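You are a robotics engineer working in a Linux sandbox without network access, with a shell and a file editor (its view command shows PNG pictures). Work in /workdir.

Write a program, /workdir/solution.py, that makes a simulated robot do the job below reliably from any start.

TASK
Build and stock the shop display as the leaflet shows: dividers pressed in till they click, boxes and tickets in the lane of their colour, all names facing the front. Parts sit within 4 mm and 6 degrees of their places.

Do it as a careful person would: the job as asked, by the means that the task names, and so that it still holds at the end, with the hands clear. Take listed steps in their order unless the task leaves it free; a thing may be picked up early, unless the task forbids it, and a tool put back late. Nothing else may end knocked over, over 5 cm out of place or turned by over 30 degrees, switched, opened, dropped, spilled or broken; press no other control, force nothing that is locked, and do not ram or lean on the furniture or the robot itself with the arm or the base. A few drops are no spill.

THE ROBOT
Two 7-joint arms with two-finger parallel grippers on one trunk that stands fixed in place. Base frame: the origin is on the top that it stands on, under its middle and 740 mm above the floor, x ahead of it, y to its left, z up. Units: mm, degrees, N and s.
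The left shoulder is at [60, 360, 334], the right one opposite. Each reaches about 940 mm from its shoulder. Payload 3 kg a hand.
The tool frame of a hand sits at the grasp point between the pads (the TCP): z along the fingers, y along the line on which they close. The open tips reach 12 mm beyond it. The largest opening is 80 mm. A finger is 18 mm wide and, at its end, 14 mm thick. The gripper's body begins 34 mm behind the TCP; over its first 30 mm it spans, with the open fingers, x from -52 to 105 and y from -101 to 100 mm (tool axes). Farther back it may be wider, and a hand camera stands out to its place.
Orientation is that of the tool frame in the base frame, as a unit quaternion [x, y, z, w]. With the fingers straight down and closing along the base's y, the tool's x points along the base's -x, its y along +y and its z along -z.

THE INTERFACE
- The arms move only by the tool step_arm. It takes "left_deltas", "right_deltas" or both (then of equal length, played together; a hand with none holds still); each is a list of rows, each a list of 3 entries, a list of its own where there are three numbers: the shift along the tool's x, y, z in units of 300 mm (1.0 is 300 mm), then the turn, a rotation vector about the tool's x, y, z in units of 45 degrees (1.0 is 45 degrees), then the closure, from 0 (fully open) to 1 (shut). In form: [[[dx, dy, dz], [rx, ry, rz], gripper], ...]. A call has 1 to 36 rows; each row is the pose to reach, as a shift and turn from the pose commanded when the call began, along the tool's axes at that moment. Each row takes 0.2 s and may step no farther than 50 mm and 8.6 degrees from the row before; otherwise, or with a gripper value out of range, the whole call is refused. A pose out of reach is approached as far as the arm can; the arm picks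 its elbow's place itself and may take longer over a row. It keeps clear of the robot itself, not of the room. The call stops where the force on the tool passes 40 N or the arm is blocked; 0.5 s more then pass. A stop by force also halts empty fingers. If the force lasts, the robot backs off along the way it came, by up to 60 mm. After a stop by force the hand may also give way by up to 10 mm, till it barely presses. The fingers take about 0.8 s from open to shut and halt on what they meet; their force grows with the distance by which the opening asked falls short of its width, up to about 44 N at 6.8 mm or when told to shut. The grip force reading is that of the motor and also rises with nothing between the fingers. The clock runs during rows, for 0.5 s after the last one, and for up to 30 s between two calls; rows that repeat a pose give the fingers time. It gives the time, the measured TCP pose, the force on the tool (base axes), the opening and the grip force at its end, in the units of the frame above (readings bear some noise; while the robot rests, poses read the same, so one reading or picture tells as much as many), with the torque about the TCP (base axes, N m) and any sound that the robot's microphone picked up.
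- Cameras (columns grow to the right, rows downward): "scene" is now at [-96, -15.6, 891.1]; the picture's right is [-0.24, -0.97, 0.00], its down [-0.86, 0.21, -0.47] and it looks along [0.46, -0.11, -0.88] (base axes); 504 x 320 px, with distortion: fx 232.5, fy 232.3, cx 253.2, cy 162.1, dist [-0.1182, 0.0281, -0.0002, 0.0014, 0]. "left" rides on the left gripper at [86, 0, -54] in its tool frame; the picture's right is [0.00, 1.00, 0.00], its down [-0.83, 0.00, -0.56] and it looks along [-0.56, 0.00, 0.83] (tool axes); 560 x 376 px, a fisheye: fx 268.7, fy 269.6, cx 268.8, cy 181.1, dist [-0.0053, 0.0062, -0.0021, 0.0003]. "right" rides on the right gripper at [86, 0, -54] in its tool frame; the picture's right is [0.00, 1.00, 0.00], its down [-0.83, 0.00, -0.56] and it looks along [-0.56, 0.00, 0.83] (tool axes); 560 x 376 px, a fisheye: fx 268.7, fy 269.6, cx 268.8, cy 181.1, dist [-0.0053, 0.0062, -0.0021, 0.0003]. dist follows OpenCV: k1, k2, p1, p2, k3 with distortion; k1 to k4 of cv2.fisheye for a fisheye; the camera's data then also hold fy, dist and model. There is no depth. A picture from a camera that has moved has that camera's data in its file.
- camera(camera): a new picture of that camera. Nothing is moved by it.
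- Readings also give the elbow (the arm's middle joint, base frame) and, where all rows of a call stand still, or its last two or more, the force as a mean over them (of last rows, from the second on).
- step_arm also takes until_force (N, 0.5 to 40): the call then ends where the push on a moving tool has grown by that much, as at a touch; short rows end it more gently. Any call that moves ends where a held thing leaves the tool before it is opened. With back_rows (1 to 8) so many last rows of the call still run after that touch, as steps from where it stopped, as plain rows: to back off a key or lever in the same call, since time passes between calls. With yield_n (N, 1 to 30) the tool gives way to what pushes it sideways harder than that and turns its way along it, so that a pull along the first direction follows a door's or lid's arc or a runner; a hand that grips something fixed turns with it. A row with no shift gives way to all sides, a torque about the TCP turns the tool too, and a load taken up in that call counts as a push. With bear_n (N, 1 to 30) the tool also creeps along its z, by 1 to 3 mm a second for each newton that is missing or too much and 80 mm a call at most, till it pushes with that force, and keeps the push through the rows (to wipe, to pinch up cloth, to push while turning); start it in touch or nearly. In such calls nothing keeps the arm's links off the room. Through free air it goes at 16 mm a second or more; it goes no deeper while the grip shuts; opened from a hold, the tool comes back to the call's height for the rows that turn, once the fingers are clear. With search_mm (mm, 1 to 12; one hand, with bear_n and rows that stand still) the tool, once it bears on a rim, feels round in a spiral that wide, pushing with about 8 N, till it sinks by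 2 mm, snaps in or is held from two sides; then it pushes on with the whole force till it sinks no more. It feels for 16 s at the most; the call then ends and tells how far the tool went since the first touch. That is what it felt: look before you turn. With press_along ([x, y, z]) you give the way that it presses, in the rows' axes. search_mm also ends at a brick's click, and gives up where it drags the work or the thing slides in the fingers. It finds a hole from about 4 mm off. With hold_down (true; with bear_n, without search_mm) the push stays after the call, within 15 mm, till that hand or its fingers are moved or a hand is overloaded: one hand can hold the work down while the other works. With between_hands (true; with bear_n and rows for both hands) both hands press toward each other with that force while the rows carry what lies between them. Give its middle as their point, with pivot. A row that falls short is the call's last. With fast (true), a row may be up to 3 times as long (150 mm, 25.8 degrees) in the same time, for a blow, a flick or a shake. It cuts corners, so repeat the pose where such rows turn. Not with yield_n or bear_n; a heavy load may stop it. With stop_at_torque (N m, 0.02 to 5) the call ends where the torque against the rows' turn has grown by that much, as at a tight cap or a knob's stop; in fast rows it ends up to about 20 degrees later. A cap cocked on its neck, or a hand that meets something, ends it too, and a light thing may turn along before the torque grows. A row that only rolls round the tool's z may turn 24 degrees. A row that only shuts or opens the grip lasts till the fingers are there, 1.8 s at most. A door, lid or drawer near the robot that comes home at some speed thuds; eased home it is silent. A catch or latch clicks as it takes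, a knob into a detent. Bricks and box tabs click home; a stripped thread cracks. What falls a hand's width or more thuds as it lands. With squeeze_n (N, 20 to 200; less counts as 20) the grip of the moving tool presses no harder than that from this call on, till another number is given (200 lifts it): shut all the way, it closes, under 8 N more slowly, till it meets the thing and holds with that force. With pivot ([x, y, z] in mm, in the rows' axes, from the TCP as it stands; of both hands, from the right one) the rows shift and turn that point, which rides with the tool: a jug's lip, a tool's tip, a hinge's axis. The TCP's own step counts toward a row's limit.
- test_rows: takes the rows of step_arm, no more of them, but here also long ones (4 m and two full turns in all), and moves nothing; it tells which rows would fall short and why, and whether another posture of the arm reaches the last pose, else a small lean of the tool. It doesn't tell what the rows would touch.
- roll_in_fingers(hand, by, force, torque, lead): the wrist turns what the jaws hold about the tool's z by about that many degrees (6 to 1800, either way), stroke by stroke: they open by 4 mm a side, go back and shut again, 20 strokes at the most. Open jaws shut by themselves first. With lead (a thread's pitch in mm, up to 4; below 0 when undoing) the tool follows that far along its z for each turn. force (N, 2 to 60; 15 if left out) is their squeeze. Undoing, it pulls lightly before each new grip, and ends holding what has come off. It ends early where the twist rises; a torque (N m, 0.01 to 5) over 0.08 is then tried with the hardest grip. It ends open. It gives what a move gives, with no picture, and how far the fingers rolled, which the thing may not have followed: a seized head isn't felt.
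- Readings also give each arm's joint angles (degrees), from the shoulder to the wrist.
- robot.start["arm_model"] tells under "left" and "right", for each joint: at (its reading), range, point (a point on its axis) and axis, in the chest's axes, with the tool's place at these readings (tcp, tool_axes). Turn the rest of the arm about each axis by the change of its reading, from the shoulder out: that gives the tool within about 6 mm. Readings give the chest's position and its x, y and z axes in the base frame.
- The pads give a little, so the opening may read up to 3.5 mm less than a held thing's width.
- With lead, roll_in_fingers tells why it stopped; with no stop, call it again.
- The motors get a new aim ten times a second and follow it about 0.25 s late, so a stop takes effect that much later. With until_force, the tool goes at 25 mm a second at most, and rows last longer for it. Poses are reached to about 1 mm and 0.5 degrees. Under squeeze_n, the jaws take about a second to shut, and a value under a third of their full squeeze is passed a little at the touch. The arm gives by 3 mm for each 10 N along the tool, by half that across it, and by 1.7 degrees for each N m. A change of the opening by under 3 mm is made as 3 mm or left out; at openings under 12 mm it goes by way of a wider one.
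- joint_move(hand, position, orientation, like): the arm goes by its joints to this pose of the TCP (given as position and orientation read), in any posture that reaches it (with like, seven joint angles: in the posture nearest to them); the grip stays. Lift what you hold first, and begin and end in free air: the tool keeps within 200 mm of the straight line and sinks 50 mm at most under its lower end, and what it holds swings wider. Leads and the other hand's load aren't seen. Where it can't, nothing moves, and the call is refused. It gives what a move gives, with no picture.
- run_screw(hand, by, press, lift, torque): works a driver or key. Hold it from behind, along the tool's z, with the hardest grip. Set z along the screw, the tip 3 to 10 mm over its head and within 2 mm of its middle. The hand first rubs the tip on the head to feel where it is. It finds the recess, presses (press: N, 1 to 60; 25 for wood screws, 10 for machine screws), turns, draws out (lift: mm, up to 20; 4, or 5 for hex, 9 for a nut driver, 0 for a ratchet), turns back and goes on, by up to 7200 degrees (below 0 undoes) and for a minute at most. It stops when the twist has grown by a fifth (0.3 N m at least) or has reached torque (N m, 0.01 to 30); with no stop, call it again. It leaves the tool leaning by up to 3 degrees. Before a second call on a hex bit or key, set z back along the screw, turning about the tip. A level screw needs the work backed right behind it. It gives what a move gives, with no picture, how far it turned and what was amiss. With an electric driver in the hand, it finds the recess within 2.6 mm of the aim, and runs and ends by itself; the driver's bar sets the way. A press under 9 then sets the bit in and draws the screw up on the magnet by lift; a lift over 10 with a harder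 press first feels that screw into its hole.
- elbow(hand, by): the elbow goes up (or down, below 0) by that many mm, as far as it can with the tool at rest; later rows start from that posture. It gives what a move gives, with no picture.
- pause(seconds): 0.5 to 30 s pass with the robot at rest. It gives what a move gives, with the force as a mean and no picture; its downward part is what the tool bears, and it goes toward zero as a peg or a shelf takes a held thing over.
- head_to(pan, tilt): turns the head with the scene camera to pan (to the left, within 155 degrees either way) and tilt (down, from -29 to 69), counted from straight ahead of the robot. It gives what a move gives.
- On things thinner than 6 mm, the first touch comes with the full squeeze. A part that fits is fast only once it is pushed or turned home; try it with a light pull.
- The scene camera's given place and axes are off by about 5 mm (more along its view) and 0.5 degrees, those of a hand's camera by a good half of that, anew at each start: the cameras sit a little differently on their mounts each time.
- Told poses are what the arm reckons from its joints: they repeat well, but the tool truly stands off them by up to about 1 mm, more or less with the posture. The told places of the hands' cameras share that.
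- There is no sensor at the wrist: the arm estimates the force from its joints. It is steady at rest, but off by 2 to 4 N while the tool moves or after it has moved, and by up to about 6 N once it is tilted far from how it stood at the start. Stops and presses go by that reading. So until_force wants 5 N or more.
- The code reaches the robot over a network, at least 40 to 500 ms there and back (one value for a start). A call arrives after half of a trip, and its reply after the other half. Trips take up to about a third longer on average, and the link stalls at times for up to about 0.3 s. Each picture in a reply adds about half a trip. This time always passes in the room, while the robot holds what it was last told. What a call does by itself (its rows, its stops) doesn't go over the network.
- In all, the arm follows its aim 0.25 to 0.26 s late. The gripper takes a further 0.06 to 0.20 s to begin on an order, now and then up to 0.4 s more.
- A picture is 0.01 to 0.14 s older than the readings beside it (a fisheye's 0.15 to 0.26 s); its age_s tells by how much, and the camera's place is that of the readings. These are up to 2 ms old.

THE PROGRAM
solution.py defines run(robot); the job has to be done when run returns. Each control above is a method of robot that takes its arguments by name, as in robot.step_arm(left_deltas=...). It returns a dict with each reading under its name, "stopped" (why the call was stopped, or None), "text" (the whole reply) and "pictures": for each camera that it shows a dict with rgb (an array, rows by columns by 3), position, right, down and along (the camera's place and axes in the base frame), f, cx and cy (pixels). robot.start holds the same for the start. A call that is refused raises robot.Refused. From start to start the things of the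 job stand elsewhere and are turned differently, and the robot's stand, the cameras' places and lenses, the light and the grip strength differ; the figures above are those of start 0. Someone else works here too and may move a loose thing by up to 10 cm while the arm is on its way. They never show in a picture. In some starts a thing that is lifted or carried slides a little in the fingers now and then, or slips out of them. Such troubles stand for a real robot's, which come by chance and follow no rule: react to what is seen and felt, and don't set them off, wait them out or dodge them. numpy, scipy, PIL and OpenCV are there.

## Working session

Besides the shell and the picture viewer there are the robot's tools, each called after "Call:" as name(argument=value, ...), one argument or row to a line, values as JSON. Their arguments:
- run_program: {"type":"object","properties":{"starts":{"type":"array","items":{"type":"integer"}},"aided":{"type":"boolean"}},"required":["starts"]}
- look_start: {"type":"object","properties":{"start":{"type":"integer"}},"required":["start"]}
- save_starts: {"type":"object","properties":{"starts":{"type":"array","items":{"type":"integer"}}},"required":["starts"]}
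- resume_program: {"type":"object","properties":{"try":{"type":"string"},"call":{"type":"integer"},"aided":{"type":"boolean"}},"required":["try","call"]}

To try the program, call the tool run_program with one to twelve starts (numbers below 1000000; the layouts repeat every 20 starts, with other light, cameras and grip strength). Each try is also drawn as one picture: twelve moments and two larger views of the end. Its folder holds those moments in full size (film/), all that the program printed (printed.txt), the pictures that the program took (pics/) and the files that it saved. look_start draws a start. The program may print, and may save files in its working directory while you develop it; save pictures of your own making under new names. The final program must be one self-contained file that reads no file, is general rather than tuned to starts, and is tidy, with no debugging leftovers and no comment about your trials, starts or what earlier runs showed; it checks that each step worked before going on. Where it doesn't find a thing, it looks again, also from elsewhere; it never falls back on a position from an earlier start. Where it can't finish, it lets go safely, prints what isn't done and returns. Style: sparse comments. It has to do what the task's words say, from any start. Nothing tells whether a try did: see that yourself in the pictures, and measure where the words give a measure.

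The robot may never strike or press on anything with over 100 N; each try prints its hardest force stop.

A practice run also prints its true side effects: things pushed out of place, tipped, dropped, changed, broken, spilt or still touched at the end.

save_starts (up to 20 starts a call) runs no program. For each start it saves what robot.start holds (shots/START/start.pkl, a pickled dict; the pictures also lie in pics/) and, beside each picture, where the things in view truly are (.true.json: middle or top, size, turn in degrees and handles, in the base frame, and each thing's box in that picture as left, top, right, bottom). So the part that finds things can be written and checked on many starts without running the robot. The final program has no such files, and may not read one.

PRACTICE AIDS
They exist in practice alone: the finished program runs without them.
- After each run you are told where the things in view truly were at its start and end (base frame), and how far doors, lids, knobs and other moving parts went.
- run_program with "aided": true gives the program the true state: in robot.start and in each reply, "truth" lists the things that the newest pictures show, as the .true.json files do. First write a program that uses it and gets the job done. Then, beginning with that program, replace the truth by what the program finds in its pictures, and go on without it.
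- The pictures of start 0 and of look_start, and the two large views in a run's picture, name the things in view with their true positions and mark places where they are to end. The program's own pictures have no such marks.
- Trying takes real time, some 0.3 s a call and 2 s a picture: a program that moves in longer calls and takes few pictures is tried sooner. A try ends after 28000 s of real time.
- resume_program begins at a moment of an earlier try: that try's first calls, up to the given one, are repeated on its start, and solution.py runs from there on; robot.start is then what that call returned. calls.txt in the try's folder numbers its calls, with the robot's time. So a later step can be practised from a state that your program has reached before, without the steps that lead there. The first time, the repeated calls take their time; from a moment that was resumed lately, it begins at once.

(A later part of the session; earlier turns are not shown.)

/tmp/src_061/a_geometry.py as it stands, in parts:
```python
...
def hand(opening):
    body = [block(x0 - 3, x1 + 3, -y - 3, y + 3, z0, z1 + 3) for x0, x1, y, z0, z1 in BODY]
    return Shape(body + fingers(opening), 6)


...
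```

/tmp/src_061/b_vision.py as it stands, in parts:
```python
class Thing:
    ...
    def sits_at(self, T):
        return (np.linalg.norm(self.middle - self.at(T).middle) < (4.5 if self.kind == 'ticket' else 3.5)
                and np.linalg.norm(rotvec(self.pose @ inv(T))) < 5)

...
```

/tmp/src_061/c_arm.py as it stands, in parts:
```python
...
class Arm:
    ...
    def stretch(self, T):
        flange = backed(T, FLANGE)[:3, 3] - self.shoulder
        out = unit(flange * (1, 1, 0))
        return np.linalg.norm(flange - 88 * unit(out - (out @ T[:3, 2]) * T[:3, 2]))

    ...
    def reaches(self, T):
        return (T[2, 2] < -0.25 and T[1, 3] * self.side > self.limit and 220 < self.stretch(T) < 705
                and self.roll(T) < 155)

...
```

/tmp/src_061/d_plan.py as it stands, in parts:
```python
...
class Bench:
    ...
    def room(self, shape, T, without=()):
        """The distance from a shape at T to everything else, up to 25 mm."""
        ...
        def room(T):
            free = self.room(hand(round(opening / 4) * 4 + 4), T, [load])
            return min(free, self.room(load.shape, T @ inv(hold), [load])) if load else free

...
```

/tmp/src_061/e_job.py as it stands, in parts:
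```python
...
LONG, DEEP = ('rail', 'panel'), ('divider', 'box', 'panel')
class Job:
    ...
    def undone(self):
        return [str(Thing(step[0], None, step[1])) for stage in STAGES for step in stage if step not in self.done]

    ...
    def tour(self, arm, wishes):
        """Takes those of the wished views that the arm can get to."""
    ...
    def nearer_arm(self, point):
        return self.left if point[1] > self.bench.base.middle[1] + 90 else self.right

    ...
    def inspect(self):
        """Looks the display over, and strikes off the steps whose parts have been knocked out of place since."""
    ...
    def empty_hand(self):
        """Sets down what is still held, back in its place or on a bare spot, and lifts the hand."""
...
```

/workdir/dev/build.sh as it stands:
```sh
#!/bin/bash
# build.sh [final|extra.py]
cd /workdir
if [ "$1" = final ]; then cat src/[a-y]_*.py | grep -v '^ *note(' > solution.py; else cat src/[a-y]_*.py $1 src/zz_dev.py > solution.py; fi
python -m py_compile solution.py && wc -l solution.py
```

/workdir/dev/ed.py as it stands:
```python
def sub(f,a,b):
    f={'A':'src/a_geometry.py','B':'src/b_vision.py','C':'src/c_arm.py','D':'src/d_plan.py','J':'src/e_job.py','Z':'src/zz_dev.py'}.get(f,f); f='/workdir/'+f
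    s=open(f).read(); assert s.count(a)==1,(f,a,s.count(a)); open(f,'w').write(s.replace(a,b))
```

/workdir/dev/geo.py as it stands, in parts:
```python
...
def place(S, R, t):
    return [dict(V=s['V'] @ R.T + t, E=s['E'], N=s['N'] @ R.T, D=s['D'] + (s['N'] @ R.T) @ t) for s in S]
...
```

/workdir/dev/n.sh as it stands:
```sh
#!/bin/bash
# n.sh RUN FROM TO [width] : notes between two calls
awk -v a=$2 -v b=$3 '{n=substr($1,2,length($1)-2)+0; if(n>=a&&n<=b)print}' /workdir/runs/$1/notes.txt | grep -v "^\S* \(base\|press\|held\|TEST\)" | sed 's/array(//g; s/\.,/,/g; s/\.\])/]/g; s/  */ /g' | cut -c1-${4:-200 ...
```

```bash
cd /workdir && python - <<'P'
import sys; sys.path.insert(0,'dev')
from ed import sub
sub('D', """            if (arm.reaches(T) and arm.stretch(T) > 228 and self.room(hand(80), T) > 15
""", """            if (arm.reaches(T) and arm.stretch(T) > 228 and all(self.room(hand(gap), T) > 15 for gap in (80, 40, 0))
""")
sub('J', """        yaw = np.degrees(np.arctan2(-across[0], across[1]))
        return self.tour(arm or self.nearer_arm(thing.middle),
                         [(thing.middle, yaw + turn, down, 170) for turn, down in ((15, 55), (165, 55), (-60, 70))])
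""", """        yaw, far = np.degrees(np.arctan2(-across[0], across[1])), 220 if thing.kind == 'panel' else 170
        return self.tour(arm or self.nearer_arm(thing.middle),
                         [(thing.middle, yaw + turn, down, far) for turn, down in ((15, 55), (165, 55), (-60, 70))])
""")
sub('J', "not seen.sits_at(goal) or thing.kind in LONG:", "not seen.sits_at(goal) or thing.kind in LONG and not thing.placed:")
sub('D', """        for thing, way in product(fallen, (self.by_laying, self.by_sweeping)):
""", """        for thing, way in product(fallen * (kind != 'panel'), (self.by_laying, self.by_sweeping)):
""")
P
grep -n "STOP" runs/061_start271/notes.txt | head; dev/n.sh 061_start271 180 200 220
```

```text
85:[192] STOP stopped in row 2 (right hand): the force on the tool passed its limit at 41 N (the readings are from after the stop); the commanded pose is now the measured one
186:[446] STOP stopped in row 12 (right hand): the held thing left the tool; the commanded pose is now the measured one
[192] STOP stopped in row 2 (right hand): the force on the tool passed its limit at 41 N (the readings are from after the stop); the commanded pose is now the measured one
[192] TROUBLE stopped in row 2 (right hand): the force on the tool passed its limit at 41 N (the readings are from after the stop)
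```

```bash
cd /workdir && sed -n 60,100p runs/061_start271/notes.txt | cut -c1-260; sed -n 186,196p runs/061_start271/calls.txt | cut -c1-200
```

```text
[158] lower divider True 25.7 [3.3 0.9 0.7] 
[159] press 97.3 [-0.2  1.4  7.8] 
[160] press 97.3 [-1.5  1.1 13.7] 
[161] press 97.2 [-3.4  1.8 20.2] 
[162] press 97.2 [-5.4  1.6 26.8] 
[164] held divider <err [-5.2 -0.9 22.6] yaw 0 tilt 5>
[164] hold divider ([-0.4, 0.3, -0.2], [0.0, -0.0, -0.0], 0.5, 9) ([-4.2, 0.6, -24.0], [0.0, 3.0, -0.0], 0.72, 53)
[164] base [-0.32  0.59  0.26] [-0.14  0.04  0.04] 0.71 297
[166] lower divider True 0.8 [ 4.9 -1.3  2.3] 
[167] press 97.1 [ 2.7 -1.8  8.8] 
[168] press 97.1 [ 0.3 -2.3 15.3] 
[169] press 97.1 [-2.1 -2.9 21.9] 
[170] press 97.0 [-4.3 -3.4 28.5] 
[177] press 86.8 [ 1.7 -1.1  7.3] 
[178] press 86.6 [-0.7 -1.2 14.3] 
[179] press 86.5 [-3.4 -1.3 21.6] 
[180] press 86.4 [-3.9 -1.2 24.8] 
[181] press 86.4 [-6.6 -1.5 31.8] 
[182] press 86.3 [-7.3 -1.2 34.9] 
[186] press 83.2 [ 2.2 -2.   6.5] 
[187] press 83.1 [-0.3 -2.4 13.7] 
[188] press 83.1 [-2.5 -2.7 20.4] 
[189] press 82.8 [-4.2 -2.2 26.4] 
[190] press 83.1 [-5.2 -1.9 30.5] 
[191] press 83.1 [-5.1 -2.  30.5] 
[192] STOP stopped in row 2 (right hand): the force on the tool passed its limit at 41 N (the readings are from after the stop); the commanded pose is now the measured one
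[192] TROUBLE stopped in row 2 (right hand): the force on the tool passed its limit at 41 N (the readings are from after the stop)
[203] stock [('divider', array([ 352., -221.,   51.]), 0, 0.77, 1.27), ('rail', array([ 336., -267.,   26.]), -83, 0.69, 0.24)]
[203] STEP ('divider', 'divider', (0, -81.0, 9)) 2
[216] front divider 1.269993606762322 1.245625750831674 0.4512409343615643 [ 4.31 -0.17 -0.63] <err [ 0.6 -0.9 -1.7] yaw -1 tilt 5>
[218] plan [('divider', 'right', [24.0, 0.0, 53.0], 4, [353.0, -221.0, 18.0])] 5
[222] pick divider right [24.  0. 53.] 0.0 [ 4. -1. -1.] moved [0.49 3.23 0.3 ] [ 0.24 -0.16  2.4 ] 0.69 118 <err [ 1.1  2.3 -1.4] yaw 2 tilt 5>
[225] grasp divider right 4 4.0 [ 5.7 -5.6 -0.2] <err [ 1.1  3.3 -1.4] yaw 1 tilt 5>
[229] held divider <err [ 1.1 -0.2 -0.5] yaw 0 tilt 4>
[229] hold divider ([-1.8, 0.1, 2.1], [-0.0, 2.0, -0.0], 0.85, 55) ([-1.8, 0.1, 2.1], [-0.0, 2.0, -0.0], 0.85, 55)
[229] BASE MOVED [ 0.72  2.65 -0.12] 0.3566990692790868 0.7486203115687999
[229] base [-0.  0.  0.] [-0.13 -0.03  1.28] 0.75 204
[231] lower divider True 2.8 [ 5.5 -0.5 -1.2] 
[232] press 72.0 [ 6.8 -0.6 -0.6] 
[233] press 71.4 [ 8.3 -0.9  4. ] 
[234] press 70.4 [ 8.8 -1.5  6.4] 
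186 295.7 s step_arm
187 296.7 s step_arm
188 297.6 s step_arm
189 298.6 s step_arm
190 299.6 s step_arm
191 300.6 s step_arm
192 301.9 s step_arm
193 303.1 s step_arm
194 304.7 s step_arm
195 304.9 s test_rows
196 307.9 s step_arm
```

```bash
cd /workdir && python - <<'P'
import sys; sys.path.insert(0,'dev')
from ed import sub
sub('J', '''        """Looks the display over, and strikes off the steps whose parts have been knocked out of place since."""
''', '''        """Looks the display over, and strikes off the steps whose parts have been knocked out of place."""
''')
sub('J', """            job.inspect()
            if not job.undone():
                break
""", """            try:
                job.inspect()
            except Trouble as trouble:
                print(f'Trouble with the inspection: {trouble}.')
                job.empty_hand()
                continue
            if not job.undone():
                break
""")
P
cat dev/slips.py; grep -l "panel" runs/*/printed.txt | while read f; do echo "$f: $(grep -c 'with the panel' $f) $(grep 'with the panel' $f | cut -c1-90 | sort | uniq -c | tr '\n' '|')"; done | grep -v ': 0 ' | cut -c1-330
```

```text
import pickle,sys,glob,os,numpy as np
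for d in sorted(sum([glob.glob(f'/workdir/runs/{p}*') for p in sys.argv[1:]],[])):
    if not os.path.exists(d+'/log.pkl'): continue
    L=pickle.load(open(d+'/log.pkl','rb')); picks=0; t0=0
    for i,(n,k,r) in enumerate(L):
        if 'squeeze_n' in k: picks+=1; t0=r['time']; s='left' if 'left_deltas' in k else 'right'; p0=np.array(r[s+'_position']); w=r[s+'_grip_width']
        if 'left the tool' in (r.get('stopped') or ''):
            p=np.array(r[s+'_position']); out=''
            for m,kk,rr in L[i+1:i+40]:
                if m=='camera' and 'truth' in rr:
                    c=[(t['name'],t['centre'],t['tilt']) for t in rr['truth'] if np.linalg.norm(np.array(t['centre'])[:2]-p[:2])<130 and (t['tilt']>6)]
                    if c: out=c; break
            print(d.split('/')[-1],i,'pick',picks,'w',w,'dt',round(r['time']-t0,1),'t',r['time'],'from',p0,'moved',(p-p0).round(),out)
runs/030_start65/printed.txt: 1       1 Trouble with the panel: stopped in row 4 (right hand): the held thing left the tool.|
runs/033_start80/printed.txt: 8       1 GAVE UP 4 too many attempts with the panel failed|      7 Trouble with the panel: the panel does not go in.|
runs/033_start87/printed.txt: 8       1 GAVE UP 4 too many attempts with the panel failed|      7 Trouble with the panel: the panel does not go in.|
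runs/036_start141/printed.txt: 1       1 Trouble with the panel: stopped in row 3 (right hand): the held thing left the tool.|
runs/046_start243/printed.txt: 6       1 Stopped: too many attempts with the panel failed.|      3 Trouble with the panel: no hand can get at it.|      1 Trouble with the panel: stopped in row 4 (right hand): the held thing left the tool.|      1 Trouble with the panel: the panel does not go in.|
runs/061_start259/printed.txt: 1       1 Trouble with the panel: stopped in row 11 (right hand): the force on the tool passed its l|
runs/061_start269/printed.txt: 4       4 Trouble with the panel: stopped in row 12 (right hand): the force on the tool passed its l|
runs/061_start270/printed.txt: 1       1 Trouble with the panel: stopped in row 12 (right hand): the force on the tool passed its l|
runs/061_start271/printed.txt: 7       1 Stopped: too many attempts with the panel failed.|      1 Trouble with the panel: stopped in row 12 (right hand): the held thing left the tool.|      5 Trouble with the panel: the panel is not where it was.|
runs/061_start272/printed.txt: 1       1 Trouble with the panel: stopped in row 12 (right hand): the force on the tool passed its l|
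runs/061_start273/printed.txt: 1       1 Trouble with the panel: stopped in row 12 (right hand): the force on the tool passed its l|
```

```bash
cd /workdir && dev/build.sh && rm -rf /tmp/src_062 && cp -r src /tmp/src_062
```

```text
2195 solution.py
```

Call:
run_program(
  starts=[274,275,276,277,278,279,280,281],
  aided=true,
)

```text
start 274: the program ran to its end; ended at 915 s after 532 calls; force stops 0; side effects: none; picture: runs/062_start274/film.png
truly, at the start (base frame, mm): front rail middle [390.0, -360.0, 26.0], turned -90.0 degrees; back panel middle [460.0, -360.0, 85.0], turned -90.0 degrees; teal floss box middle [338.0, 250.0, 45.0], turned -84.0 degrees; teal floss box middle [438.0, 80.0, 45.0], turned -100.0 degrees; teal price ticket middle [253.0, 170.0, 28.0], turned -90.0 degrees; orange plaster box middle [338.0, 165.0, 45.0], turned -20.0 degrees; orange plaster box middle [438.0, 250.0, 45.0], turned -90.0 degrees; orange price ticket middle [253.0, 90.0, 28.0], turned -90.0 degrees; purple cotton bud box middle [338.0, 80.0, 45.0], turned -98.0 degrees; purple cotton bud box middle [455.0, 184.0, 45.0], turned 48.0 degrees; purple price ticket middle [253.0, 250.0, 28.0], turned -90.0 degrees; lane divider middle [283.0, -275.0, 42.0], turned -90.0 degrees; lane divider middle [283.0, -331.0, 42.0], turned -90.0 degrees; lane divider middle [283.0, -387.0, 42.0], turned -90.0 degrees; lane divider middle [283.0, -443.0, 42.0], turned -90.0 degrees; display leaflet middle [615.0, 230.0, 133.0], turned -91.0 degrees
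truly, at the end (base frame, mm): front rail middle [308.0, -89.0, 35.0], turned -90.0 degrees; back panel middle [396.0, -90.0, 94.0], turned -90.0 degrees; teal floss box middle [374.0, -36.0, 90.0], turned -90.0 degrees; teal floss box middle [330.0, -36.0, 66.0], turned -91.0 degrees; teal price ticket middle [308.0, -35.0, 41.0], turned -90.0 degrees; orange plaster box middle [330.0, -90.0, 66.0], turned -91.0 degrees; orange plaster box middle [374.0, -90.0, 90.0], turned -91.0 degrees; orange price ticket middle [308.0, -89.0, 41.0], turned -90.0 degrees; purple cotton bud box middle [331.0, -142.0, 66.0], turned -90.0 degrees; purple cotton bud box middle [375.0, -144.0, 90.0], turned -90.0 degrees; purple price ticket middle [307.0, -143.0, 41.0], turned -90.0 degrees; lane divider middle [354.0, -9.0, 51.0], turned -90.0 degrees; lane divider middle [353.0, -63.0, 51.0], turned -90.0 degrees; lane divider middle [353.0, -117.0, 51.0], turned -90.0 degrees; lane divider middle [353.0, -171.0, 51.0], turned -90.0 degrees; display base middle [353.0, -90.0, 34.0], turned -90.0 degrees
The display is built and stocked.

start 275: the program ran to its end; ended at 988 s after 533 calls; force stops 0; side effects: none; picture: runs/062_start275/film.png
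truly, at the start (base frame, mm): front rail middle [390.0, -410.0, 26.0], turned -90.0 degrees; back panel middle [460.0, -410.0, 85.0], turned -90.0 degrees; teal floss box middle [338.0, 200.0, 45.0], turned -84.0 degrees; teal floss box middle [435.0, 47.0, 45.0], turned 74.0 degrees; teal price ticket middle [253.0, 120.0, 28.0], turned -90.0 degrees; orange plaster box middle [338.0, 129.0, 45.0], turned -139.0 degrees; orange plaster box middle [438.0, 200.0, 45.0], turned -90.0 degrees; orange price ticket middle [253.0, 40.0, 28.0], turned -90.0 degrees; purple cotton bud box middle [338.0, 30.0, 45.0], turned -98.0 degrees; purple cotton bud box middle [438.0, 115.0, 45.0], turned -76.0 degrees; purple price ticket middle [253.0, 200.0, 28.0], turned -90.0 degrees; lane divider middle [283.0, -325.0, 42.0], turned -90.0 degrees; lane divider middle [283.0, -381.0, 42.0], turned -90.0 degrees; lane divider middle [283.0, -437.0, 42.0], turned -90.0 degrees; lane divider middle [283.0, -493.0, 42.0], turned -90.0 degrees; display leaflet middle [623.0, 190.0, 133.0], turned -90.0 degrees
truly, at the end (base frame, mm): front rail middle [308.0, -140.0, 35.0], turned -90.0 degrees; back panel middle [396.0, -140.0, 94.0], turned -90.0 degrees; teal floss box middle [373.0, -86.0, 90.0], turned -90.0 degrees; teal floss box middle [330.0, -87.0, 66.0], turned -90.0 degrees; teal price ticket middle [307.0, -87.0, 41.0], turned -90.0 degrees; orange plaster box middle [330.0, -139.0, 66.0], turned -90.0 degrees; orange plaster box middle [374.0, -140.0, 90.0], turned -90.0 degrees; orange price ticket middle [307.0, -140.0, 41.0], turned -90.0 degrees; purple cotton bud box middle [329.0, -193.0, 66.0], turned -90.0 degrees; purple cotton bud box middle [373.0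, -195.0, 90.0], turned -90.0 degrees; purple price ticket middle [307.0, -195.0, 41.0], turned -90.0 degrees; lane divider middle [353.0, -59.0, 51.0], turned -90.0 degrees; lane divider middle [353.0, -113.0, 51.0], turned -90.0 degrees; lane divider middle [353.0, -167.0, 51.0], turned -90.0 degrees; lane divider middle [352.0, -221.0, 51.0], turned -90.0 degrees; display base middle [353.0, -140.0, 34.0], turned -90.0 degrees
The display is built and stocked.

start 276: the program ran to its end; ended at 1047 s after 639 calls; force stops 1, the hardest at 40 N; side effects: none; picture: runs/062_start276/film.png
truly, at the start (base frame, mm): front rail middle [367.0, -290.0, 26.0], turned -95.0 degrees; back panel middle [461.0, -310.0, 85.0], turned -90.0 degrees; teal floss box middle [338.0, 300.0, 45.0], turned -84.0 degrees; teal floss box middle [447.0, 138.0, 45.0], turned -50.0 degrees; teal price ticket middle [253.0, 220.0, 28.0], turned -90.0 degrees; orange plaster box middle [338.0, 215.0, 45.0], turned -20.0 degrees; orange plaster box middle [457.0, 284.0, 45.0], turned -128.0 degrees; orange price ticket middle [253.0, 140.0, 28.0], turned -90.0 degrees; purple cotton bud box middle [338.0, 130.0, 45.0], turned -98.0 degrees; purple cotton bud box middle [438.0, 215.0, 45.0], turned -76.0 degrees; purple price ticket middle [253.0, 300.0, 28.0], turned -90.0 degrees; lane divider middle [283.0, -225.0, 42.0], turned -90.0 degrees; lane divider middle [283.0, -281.0, 42.0], turned -90.0 degrees; lane divider middle [283.0, -337.0, 42.0], turned -90.0 degrees; lane divider middle [283.0, -393.0, 42.0], turned -90.0 degrees; display leaflet middle [621.0, 268.0, 133.0], turned -91.0 degrees
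truly, at the end (base frame, mm): front rail middle [308.0, -40.0, 35.0], turned -90.0 degrees; back panel middle [396.0, -40.0, 94.0], turned -90.0 degrees; teal floss box middle [374.0, 15.0, 90.0], turned -90.0 degrees; teal floss box middle [331.0, 12.0, 66.0], turned -91.0 degrees; teal price ticket middle [308.0, 14.0, 41.0], turned -90.0 degrees; orange plaster box middle [331.0, -41.0, 66.0], turned -91.0 degrees; orange plaster box middle [374.0, -39.0, 90.0], turned -91.0 degrees; orange price ticket middle [308.0, -40.0, 41.0], turned -90.0 degrees; purple cotton bud box middle [331.0, -95.0, 66.0], turned -91.0 degrees; purple cotton bud box middle [374.0, -94.0, 90.0], turned -91.0 degrees; purple price ticket middle [308.0, -94.0, 41.0], turned -90.0 degrees; lane divider middle [354.0, 41.0, 51.0], turned -90.0 degrees; lane divider middle [354.0, -13.0, 51.0], turned -91.0 degrees; lane divider middle [353.0, -121.0, 51.0], turned -90.0 degrees; lane divider middle [354.0, -67.0, 51.0], turned -90.0 degrees
Trouble with the divider: the divider does not go in.
The display is built and stocked.

start 277: the program ran to its end; ended at 938 s after 533 calls; force stops 0; side effects: none; picture: runs/062_start277/film.png
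truly, at the start (base frame, mm): front rail middle [364.0, -274.0, 26.0], turned -89.0 degrees; back panel middle [460.0, -260.0, 85.0], turned -90.0 degrees; teal floss box middle [338.0, 350.0, 45.0], turned -84.0 degrees; teal floss box middle [438.0, 180.0, 45.0], turned -100.0 degrees; teal price ticket middle [253.0, 270.0, 28.0], turned -90.0 degrees; orange plaster box middle [338.0, 265.0, 45.0], turned -20.0 degrees; orange plaster box middle [438.0, 350.0, 45.0], turned -90.0 degrees; orange price ticket middle [253.0, 190.0, 28.0], turned -90.0 degrees; purple cotton bud box middle [338.0, 180.0, 45.0], turned -98.0 degrees; purple cotton bud box middle [438.0, 265.0, 45.0], turned -76.0 degrees; purple price ticket middle [253.0, 350.0, 28.0], turned -90.0 degrees; lane divider middle [283.0, -175.0, 42.0], turned -90.0 degrees; lane divider middle [283.0, -231.0, 42.0], turned -90.0 degrees; lane divider middle [283.0, -287.0, 42.0], turned -90.0 degrees; lane divider middle [283.0, -343.0, 42.0], turned -90.0 degrees; display leaflet middle [606.0, 358.0, 133.0], turned -90.0 degrees
truly, at the end (base frame, mm): front rail middle [307.0, 10.0, 35.0], turned -90.0 degrees; back panel middle [395.0, 10.0, 94.0], turned -90.0 degrees; teal floss box middle [375.0, 65.0, 90.0], turned -90.0 degrees; teal floss box middle [330.0, 63.0, 66.0], turned -90.0 degrees; teal price ticket middle [307.0, 64.0, 41.0], turned -90.0 degrees; orange plaster box middle [330.0, 10.0, 66.0], turned -90.0 degrees; orange plaster box middle [374.0, 11.0, 90.0], turned -91.0 degrees; orange price ticket middle [307.0, 9.0, 41.0], turned -90.0 degrees; purple cotton bud box middle [331.0, -45.0, 66.0], turned -90.0 degrees; purple cotton bud box middle [375.0, -44.0,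 90.0], turned -90.0 degrees; purple price ticket middle [307.0, -45.0, 41.0], turned -90.0 degrees; lane divider middle [354.0, 91.0, 51.0], turned -90.0 degrees; lane divider middle [353.0, 37.0, 51.0], turned -90.0 degrees; lane divider middle [353.0, -17.0, 51.0], turned -90.0 degrees; lane divider middle [353.0, -71.0, 51.0], turned -90.0 degrees
The display is built and stocked.

start 278: the program ran to its end; ended at 3324 s after 1454 calls; force stops 0; side effects: none; picture: runs/062_start278/film.png
truly, at the start (base frame, mm): front rail middle [379.0, -312.0, 26.0], turned 84.0 degrees; back panel middle [410.0, -310.0, 85.0], turned -90.0 degrees; teal floss box middle [288.0, 300.0, 45.0], turned -84.0 degrees; teal floss box middle [388.0, 130.0, 45.0], turned -100.0 degrees; teal price ticket middle [203.0, 220.0, 28.0], turned -90.0 degrees; orange plaster box middle [288.0, 215.0, 45.0], turned -20.0 degrees; orange plaster box middle [406.0, 292.0, 45.0], turned 141.0 degrees; orange price ticket middle [203.0, 140.0, 28.0], turned -90.0 degrees; purple cotton bud box middle [288.0, 130.0, 45.0], turned -98.0 degrees; purple cotton bud box middle [388.0, 215.0, 45.0], turned -76.0 degrees; purple price ticket middle [203.0, 300.0, 28.0], turned -90.0 degrees; lane divider middle [233.0, -225.0, 42.0], turned -90.0 degrees; lane divider middle [233.0, -281.0, 42.0], turned -90.0 degrees; lane divider middle [233.0, -337.0, 42.0], turned -90.0 degrees; lane divider middle [233.0, -393.0, 42.0], turned -90.0 degrees; display leaflet middle [564.0, 228.0, 133.0], turned -92.0 degrees
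truly, at the end (base frame, mm): front rail middle [258.0, -40.0, 35.0], turned -90.0 degrees; back panel middle [345.0, -40.0, 94.0], turned -90.0 degrees; teal floss box middle [322.0, 14.0, 90.0], turned -90.0 degrees; teal floss box middle [281.0, 14.0, 66.0], turned -90.0 degrees; teal price ticket middle [257.0, 14.0, 41.0], turned -90.0 degrees; orange plaster box middle [322.0, -40.0, 90.0], turned -90.0 degrees; orange plaster box middle [280.0, -38.0, 66.0], turned -90.0 degrees; orange price ticket middle [258.0, -39.0, 42.0], turned 0.0 degrees; purple cotton bud box middle [281.0, -93.0, 66.0], turned -90.0 degrees; purple cotton bud box middle [322.0, -94.0, 90.0], turned -90.0 degrees; purple price ticket middle [257.0, -93.0, 41.0], turned -90.0 degrees; lane divider middle [303.0, 41.0, 51.0], turned -90.0 degrees; lane divider middle [303.0, -67.0, 51.0], turned -90.0 degrees; lane divider middle [303.0, -121.0, 51.0], turned -90.0 degrees; lane divider middle [303.0, -13.0, 51.0], turned -90.0 degrees
Trouble with the divider: stopped in row 4 (right hand): the held thing left the tool.
Trouble with the orange box: stopped in row 11 (left hand): the held thing left the tool.
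Trouble with the orange ticket: stopped in row 9 (right hand): the held thing left the tool.
Trouble with the orange ticket: the orange ticket does not sit right.
Trouble with the orange ticket: it is nowhere to be seen.
Trouble with the orange ticket: the orange ticket is not where it was.
Trouble with the orange ticket: it is nowhere to be seen.
Trouble with the orange ticket: it is nowhere to be seen.
Stopped: too many attempts with the orange ticket failed.
Not done: orange ticket.

start 279: the program ran to its end; ended at 1155 s after 598 calls; force stops 0; side effects: none; picture: runs/062_start279/film.png
truly, at the start (base frame, mm): front rail middle [340.0, -360.0, 26.0], turned -90.0 degrees; back panel middle [410.0, -360.0, 85.0], turned -90.0 degrees; teal floss box middle [300.0, 269.0, 45.0], turned 174.0 degrees; teal floss box middle [408.0, 60.0, 45.0], turned 95.0 degrees; teal price ticket middle [203.0, 170.0, 28.0], turned -90.0 degrees; orange plaster box middle [288.0, 165.0, 45.0], turned -20.0 degrees; orange plaster box middle [388.0, 250.0, 45.0], turned -90.0 degrees; orange price ticket middle [203.0, 90.0, 28.0], turned -90.0 degrees; purple cotton bud box middle [288.0, 80.0, 45.0], turned -98.0 degrees; purple cotton bud box middle [388.0, 165.0, 45.0], turned -76.0 degrees; purple price ticket middle [203.0, 250.0, 28.0], turned -90.0 degrees; lane divider middle [233.0, -275.0, 42.0], turned -90.0 degrees; lane divider middle [233.0, -331.0, 42.0], turned -90.0 degrees; lane divider middle [233.0, -387.0, 42.0], turned -90.0 degrees; lane divider middle [233.0, -443.0, 42.0], turned -90.0 degrees; display leaflet middle [565.0, 196.0, 133.0], turned -89.0 degrees
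truly, at the end (base frame, mm): front rail middle [257.0, -90.0, 35.0], turned -90.0 degrees; back panel middle [344.0, -89.0, 94.0], turned -90.0 degrees; teal floss box middle [280.0, -34.0, 66.0], turned -89.0 degrees; teal floss box middle [323.0, -37.0, 90.0], turned -90.0 degrees; teal price ticket middle [256.0, -35.0, 41.0], turned -90.0 degrees; orange plaster box middle [280.0, -90.0, 66.0], turned -90.0 degrees; orange plaster box middle [323.0, -90.0, 90.0], turned -90.0 degrees; orange price ticket middle [256.0, -90.0, 41.0], turned -90.0 degrees; purple cotton bud box middle [280.0, -143.0, 66.0], turned -89.0 degrees; purple cotton bud box middle [324.0, -144.0, 90.0], turned -90.0 degrees; purple price ticket middle [256.0, -144.0, 41.0], turned -90.0 degrees; lane divider middle [302.0, -9.0, 51.0], turned -90.0 degrees; lane divider middle [302.0, -63.0, 51.0], turned -90.0 degrees; lane divider middle [302.0, -117.0, 51.0], turned -90.0 degrees; lane divider middle [302.0, -171.0, 51.0], turned -90.0 degrees; display base middle [302.0, -90.0, 34.0], turned -90.0 degrees
The display is built and stocked.

start 280: the program ran to its end; ended at 2677 s after 1324 calls; force stops 0; side effects: none; picture: runs/062_start280/film.png
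truly, at the start (base frame, mm): front rail middle [374.0, -271.0, 26.0], turned 94.0 degrees; back panel middle [410.0, -310.0, 85.0], turned -90.0 degrees; teal floss box middle [288.0, 300.0, 45.0], turned -84.0 degrees; teal floss box middle [388.0, 130.0, 45.0], turned -100.0 degrees; teal price ticket middle [203.0, 220.0, 28.0], turned -90.0 degrees; orange plaster box middle [288.0, 215.0, 45.0], turned -20.0 degrees; orange plaster box middle [388.0, 300.0, 45.0], turned -90.0 degrees; orange price ticket middle [203.0, 140.0, 28.0], turned -90.0 degrees; purple cotton bud box middle [288.0, 130.0, 45.0], turned -98.0 degrees; purple cotton bud box middle [388.0, 215.0, 45.0], turned -76.0 degrees; purple price ticket middle [203.0, 300.0, 28.0], turned -90.0 degrees; lane divider middle [233.0, -225.0, 42.0], turned -90.0 degrees; lane divider middle [233.0, -281.0, 42.0], turned -90.0 degrees; lane divider middle [233.0, -337.0, 42.0], turned -90.0 degrees; lane divider middle [233.0, -393.0, 42.0], turned -90.0 degrees; display leaflet middle [564.0, 281.0, 133.0], turned -89.0 degrees
truly, at the end (base frame, mm): front rail middle [257.0, -40.0, 35.0], turned -90.0 degrees; back panel middle [345.0, -39.0, 94.0], turned -90.0 degrees; teal floss box middle [325.0, 15.0, 90.0], turned -90.0 degrees; teal floss box middle [283.0, 14.0, 66.0], turned -90.0 degrees; teal price ticket middle [265.0, 16.0, 49.0], turned -90.0 degrees; orange plaster box middle [280.0, -40.0, 66.0], turned -90.0 degrees; orange plaster box middle [324.0, -39.0, 90.0], turned -90.0 degrees; orange price ticket middle [256.0, -39.0, 41.0], turned -90.0 degrees; purple cotton bud box middle [280.0, -95.0, 66.0], turned -90.0 degrees; purple cotton bud box middle [324.0, -94.0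, 90.0], turned -90.0 degrees; purple price ticket middle [255.0, -94.0, 41.0], turned -90.0 degrees; lane divider middle [303.0, 41.0, 51.0], turned -90.0 degrees; lane divider middle [303.0, -13.0, 51.0], turned -90.0 degrees; lane divider middle [303.0, -67.0, 51.0], turned -90.0 degrees; lane divider middle [303.0, -121.0, 51.0], turned -90.0 degrees
Trouble with the orange box: stopped in row 4 (left hand): the held thing left the tool.
Trouble with the teal ticket: stopped in row 3 (right hand): the held thing left the tool.
Trouble with the teal ticket: the teal ticket is not where it was.
Trouble with the teal ticket: the teal ticket does not sit right.
Trouble with the teal ticket: it is nowhere to be seen.
Trouble with the teal ticket: it is nowhere to be seen.
Trouble with the teal ticket: it is nowhere to be seen.
Stopped: too many attempts with the teal ticket failed.
Not done: teal ticket.

start 281: the program ran to its end; ended at 1171 s after 599 calls; force stops 0; side effects: none; picture: runs/062_start281/film.png
truly, at the start (base frame, mm): front rail middle [324.0, -368.0, 26.0], turned 103.0 degrees; back panel middle [410.0, -260.0, 85.0], turned -90.0 degrees; teal floss box middle [288.0, 350.0, 45.0], turned -84.0 degrees; teal floss box middle [388.0, 180.0, 45.0], turned -100.0 degrees; teal price ticket middle [203.0, 270.0, 28.0], turned -90.0 degrees; orange plaster box middle [288.0, 265.0, 45.0], turned -20.0 degrees; orange plaster box middle [388.0, 350.0, 45.0], turned -90.0 degrees; orange price ticket middle [203.0, 190.0, 28.0], turned -90.0 degrees; purple cotton bud box middle [288.0, 180.0, 45.0], turned -98.0 degrees; purple cotton bud box middle [388.0, 265.0, 45.0], turned -76.0 degrees; purple price ticket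 middle [203.0, 350.0, 28.0], turned -90.0 degrees; lane divider middle [233.0, -175.0, 42.0], turned -90.0 degrees; lane divider middle [233.0, -231.0, 42.0], turned -90.0 degrees; lane divider middle [233.0, -287.0, 42.0], turned -90.0 degrees; lane divider middle [233.0, -343.0, 42.0], turned -90.0 degrees; display leaflet middle [570.0, 303.0, 133.0], turned -91.0 degrees
truly, at the end (base frame, mm): front rail middle [258.0, 10.0, 35.0], turned -90.0 degrees; back panel middle [345.0, 10.0, 94.0], turned -90.0 degrees; teal floss box middle [323.0, 63.0, 90.0], turned -90.0 degrees; teal floss box middle [280.0, 64.0, 66.0], turned -90.0 degrees; teal price ticket middle [256.0, 64.0, 41.0], turned -90.0 degrees; orange plaster box middle [281.0, 9.0, 66.0], turned -90.0 degrees; orange plaster box middle [322.0, 9.0, 90.0], turned -90.0 degrees; orange price ticket middle [258.0, 10.0, 41.0], turned -90.0 degrees; purple cotton bud box middle [280.0, -44.0, 66.0], turned -90.0 degrees; purple cotton bud box middle [322.0, -45.0, 90.0], turned -90.0 degrees; purple price ticket middle [258.0, -44.0, 41.0], turned -90.0 degrees; lane divider middle [303.0, 91.0, 51.0], turned -90.0 degrees; lane divider middle [303.0, 37.0, 51.0], turned -90.0 degrees; lane divider middle [303.0, -17.0, 51.0], turned -90.0 degrees; lane divider middle [303.0, -71.0, 51.0], turned -90.0 degrees
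The display is built and stocked.
```

```bash
cd /workdir; grep -n "STEP ('ticket'" runs/062_start278/notes.txt | head -3; awk '/STEP \(.ticket/{f=1} f' runs/062_start278/notes.txt | cut -c1-250 | head -90
```

```text
166:[545] STEP ('ticket', 'orange', (-45.7, 0.0, 13)) 1
173:[572] STEP ('ticket', 'teal', (-45.7, 54.0, 13)) 1
181:[593] STEP ('ticket', 'teal', (-45.7, 54.0, 13)) 2
[545] STEP ('ticket', 'orange', (-45.7, 0.0, 13)) 1
[547] plan [('orange ticket', 'right', [-6.0, 0.0, 43.0], 40, [257.0, -39.0, 29.0])] 2
[551] pick orange ticket right [-5.6   0.   43.28] -0.0 [-31.  -0. 177.] moved [-1.32 -0.9   0.04] [ 0.   -0.03 -0.07] 0.92 54 <err [-0.4  0.6  0.4] yaw -0 tilt 0>
[554] grasp orange ticket right 40 39.0 [ 0.  -1.8  2.7] <err [-0.4 -0.4  0.4] yaw -0 tilt 1>
[557] STOP stopped in row 9 (right hand): the held thing left the tool; the commanded pose is now the measured one
[557] TROUBLE stopped in row 9 (right hand): the held thing left the tool
[572] stock [('orange ticket', array([217., 109.,  28.]), -91, 0.88, 0.4)]
[572] STEP ('ticket', 'teal', (-45.7, 54.0, 13)) 1
[576] plan [('teal ticket', 'right', [0.0, 0.0, 34.0], 40, [204.0, 222.0, 9.0])] 7
[580] pick teal ticket right [ 0.  0. 34.] -0.0 [-0.  0. -0.] moved [-1.76 -1.18 -0.16] [ 0.01 -0.05 -0.06] 0.93 62 <err [-0.8  0.9 -0.4] yaw -0 tilt 0>
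[583] grasp teal ticket right 40 39.6 [-0.7 -0.3  1.1] <err [-0.8 -0.1 -0.4] yaw -0 tilt 0>
[588] held teal ticket <err [ 0.4  0.3 -0.7] yaw 0 tilt 0>
[588] hold teal ticket ([-1.2, 0.3, 0.9], [0.0, 1.0, 0.0], 0.67, 31) ([-1.2, 0.3, 0.9], [0.0, 1.0, 0.0], 0.67, 31)
[590] lower ticket True 8.5 [-0.3 -0.3  1.5] 
[591] lower ticket True -0.6 [-0.8 -0.3  2.8] 
[593] STEP ('ticket', 'teal', (-45.7, 54.0, 13)) 2
[595] plan [('teal ticket', 'right', [-5.0, 0.0, 44.0], 40, [257.0, 15.0, 29.0])] 2
[598] pick teal ticket right [-5.17  0.   43.88] 0.0 [ 13.   0. 179.] moved [-1.36  0.32 -0.13] [-0.01 -0.   -0.58] 0.93 62 <err [-0.3  0.4 -0.1] yaw -1 tilt 0>
[601] grasp teal ticket right 40 39.0 [ 0.  -1.2  2.8] <err [-0.3  0.4 -0.1] yaw -0 tilt 0>
[606] held teal ticket <err [-0.7  0.2 -0.6] yaw -0 tilt 0>
[606] hold teal ticket ([-1.0, 0.3, 1.8], [0.0, 3.0, 0.0], 0.66, 34) ([-1.0, 0.3, 1.8], [0.0, 3.0, 0.0], 0.66, 34)
[606] base [ 1.14  0.12 -0.11] [-0.02  0.18 -0.1 ] 0.77 111
[610] lower ticket False 0.4 [-0.9  0.   2.3] 
[625] pocket teal left (0, 0, -2) <err [ 2.4 -0.4  0.6] yaw -0 tilt 1>
[625] STEP ('ticket', 'purple', (-45.7, -54.0, 13)) 1
[640] plan [('purple ticket', 'left', [0.0, 0.0, 34.0], 40, [203.0, 222.0, 9.0])] 31
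[643] pick purple ticket left [ 0.  0. 34.] 0.0 [ 0. 60. -0.] moved [ 0.16 -0.57  0.01] [0.   0.02 0.07] 0.8 37 <err [1.  0.6 0.7] yaw 0 tilt 0>
[646] grasp purple ticket left 40 39.5 [-3.  -1.7 -1.3] <err [ 1.  -0.4  0.7] yaw -0 tilt 0>
[650] held purple ticket <err [ 0.6 -0.2  0.2] yaw -0 tilt 0>
[650] hold purple ticket ([0.1, 0.0, -0.1], [0.0, -0.0, -0.0], 0.32, 24) ([0.1, 0.0, -0.1], [0.0, -0.0, -0.0], 0.32, 24)
[652] lower ticket True 0.6 [-0.9  1.5 -2.6] 
[654] STEP ('ticket', 'purple', (-45.7, -54.0, 13)) 2
[663] plan [('purple ticket', 'right', [0.0, 0.0, 34.0], 40, [203.0, 222.0, 9.0])] 16
[666] pick purple ticket right [ 0.  0. 34.] -0.0 [-0.  0. -0.] moved [-0.63  0.58 -0.11] [ 0.   -0.03 -0.07] 0.93 62 <err [-0.9  1.  -0.1] yaw -0 tilt 0>
[669] grasp purple ticket right 40 39.6 [ 0.2 -0.2  3.1] <err [-0.9 -0.  -0.1] yaw -0 tilt 0>
[674] held purple ticket <err [-0.   0.4 -0.9] yaw 0 tilt 1>
[674] hold purple ticket ([-1.5, 0.1, 0.9], [0.0, 1.0, -0.0], 0.63, 29) ([-1.5, 0.1, 0.9], [0.0, 1.0, -0.0], 0.63, 29)
[676] lower ticket True -0.3 [ 0.1 -0.9  3.3] 
[678] STEP ('ticket', 'purple', (-45.7, -54.0, 13)) 3
[685] plan [('purple ticket', 'left', [-7.0, 0.0, 42.0], 40, [257.0, -93.0, 29.0])] 11
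[688] pick purple ticket left [-7.5   0.   42.39] -0.0 [-0. 30. -0.] moved [ 1.07  0.64 -0.01] [-0.01  0.01 -0.2 ] 0.9 44 <err [ 0.8  0.  -0. ] yaw -0 tilt 0>
[691] grasp purple ticket left 40 39.0 [-0.6 -1.5  1. ] <err [ 0.8  0.  -0. ] yaw -0 tilt 0>
[696] held purple ticket <err [-0.2  0.2  0.7] yaw 0 tilt 1>
[696] hold purple ticket ([0.9, 0.1, 0.5], [0.0, -0.0, -0.0], 0.79, 26) ([0.9, 0.1, 0.5], [0.0, -0.0, -0.0], 0.79, 26)
[696] base [0.02 0.   0.22] [-0.14  0.09 -0.25] 0.81 112
[700] lower ticket False 0.6 [-2.8 -2.9 -1.9] 
[711] pocket purple left (0, 0, -1) <err [ 1.9 -0.4  0.9] yaw -0 tilt 1>
[711] STEP ('ticket', 'orange', (-45.7, 0.0, 13)) 2
[724] front orange ticket 0.4031513973518482 0.7746914566708912 0.9029515933182799 [89.81  5.85  0.78] <err [0.6 1.3 0.1] yaw -80 tilt 90>
[731] plan [('orange ticket', 'right', [-5.0, 0.0, 44.0], 40, [257.0, -39.0, 29.0])] 13
[734] pick orange ticket right [-5.17  0.   43.88] -0.0 [ 0. -8.  4.] moved [-0.5  -1.71 -0.03] [ 0.02 -0.   -0.71] 0.64 64 <err [ 0.1 -0.4  0. ] yaw -81 tilt 90>
[737] grasp orange ticket right 40 37.4 [-0.3 -0.6  2.9] <err [0.1 0.6 0. ] yaw -177 tilt 90>
[741] held orange ticket <err [-0.2 -0.2 -0.3] yaw -166 tilt 90>
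[741] hold orange ticket ([-0.7, -0.3, -0.6], [-0.0, 1.0, -0.0], 0.73, 30) ([-0.7, -0.3, -0.6], [-0.0, 1.0, -0.0], 0.73, 30)
[741] base [-0.28  0.09 -0.21] [-0.03  0.18 -0.07] 0.46 96
[745] lower ticket False 0.1 [-0.1  0.   2.5] 
[760] pocket orange left None <err [ 0.2 -0.4 -0.3] yaw -90 tilt 90>
[768] pocket orange right None <err [-1.4 -0.3 -1.2] yaw -90 tilt 90>
[768] TROUBLE the orange ticket does not sit right
[779] track [-0.18  0.31  0.  ] [-0.    0.   -0.06] 0.71404389440847 313.53951103304723
[789] stock []
[806] stock []
[816] stock []
[830] stock []
[840] stock []
[840] STEP ('ticket', 'orange', (-45.7, 0.0, 13)) 3
[848] pocket orange left None <err [-0.  -0.  -0.3] yaw -90 tilt 90>
[856] pocket orange right None <err [-1.6  0.  -1.2] yaw -90 tilt 90>
[873] stock []
[883] stock []
[897] stock []
[907] stock []
[922] stock []
[937] stock []
[952] stock []
[952] TROUBLE it is nowhere to be seen
[968] stock []
[985] stock []
[995] stock []
[1009] stock []
[1009] STEP ('ticket', 'orange', (-45.7, 0.0, 13)) 4
[1024] front orange ticket 0.1059331533531774 0.06601217858843068 0.15232744335883952 [-1.64 -4.64 -3.02] <err [214.9 108.2  22.5] yaw -110 tilt 0>
[1025] plan [('orange ticket', 'left', [32.0, 8.0, 24.0], 0, [460.0, 149.0, 40.0])] 107
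[1028] pick orange ticket left [31.56  7.94 24.47] 0.0 [-39.   0. 176.] moved [ 0.19  0.54 -0.09] [-1.21 -0.92  0.67] 0.16 81 <err [214.2 109.7  14.8] yaw -107 tilt 0>
[1038] TROUBLE the orange ticket is not where it was
[1049] stock []
[1065] stock []
[1075] stock []
[1089] stock []
[1099] stock []
```

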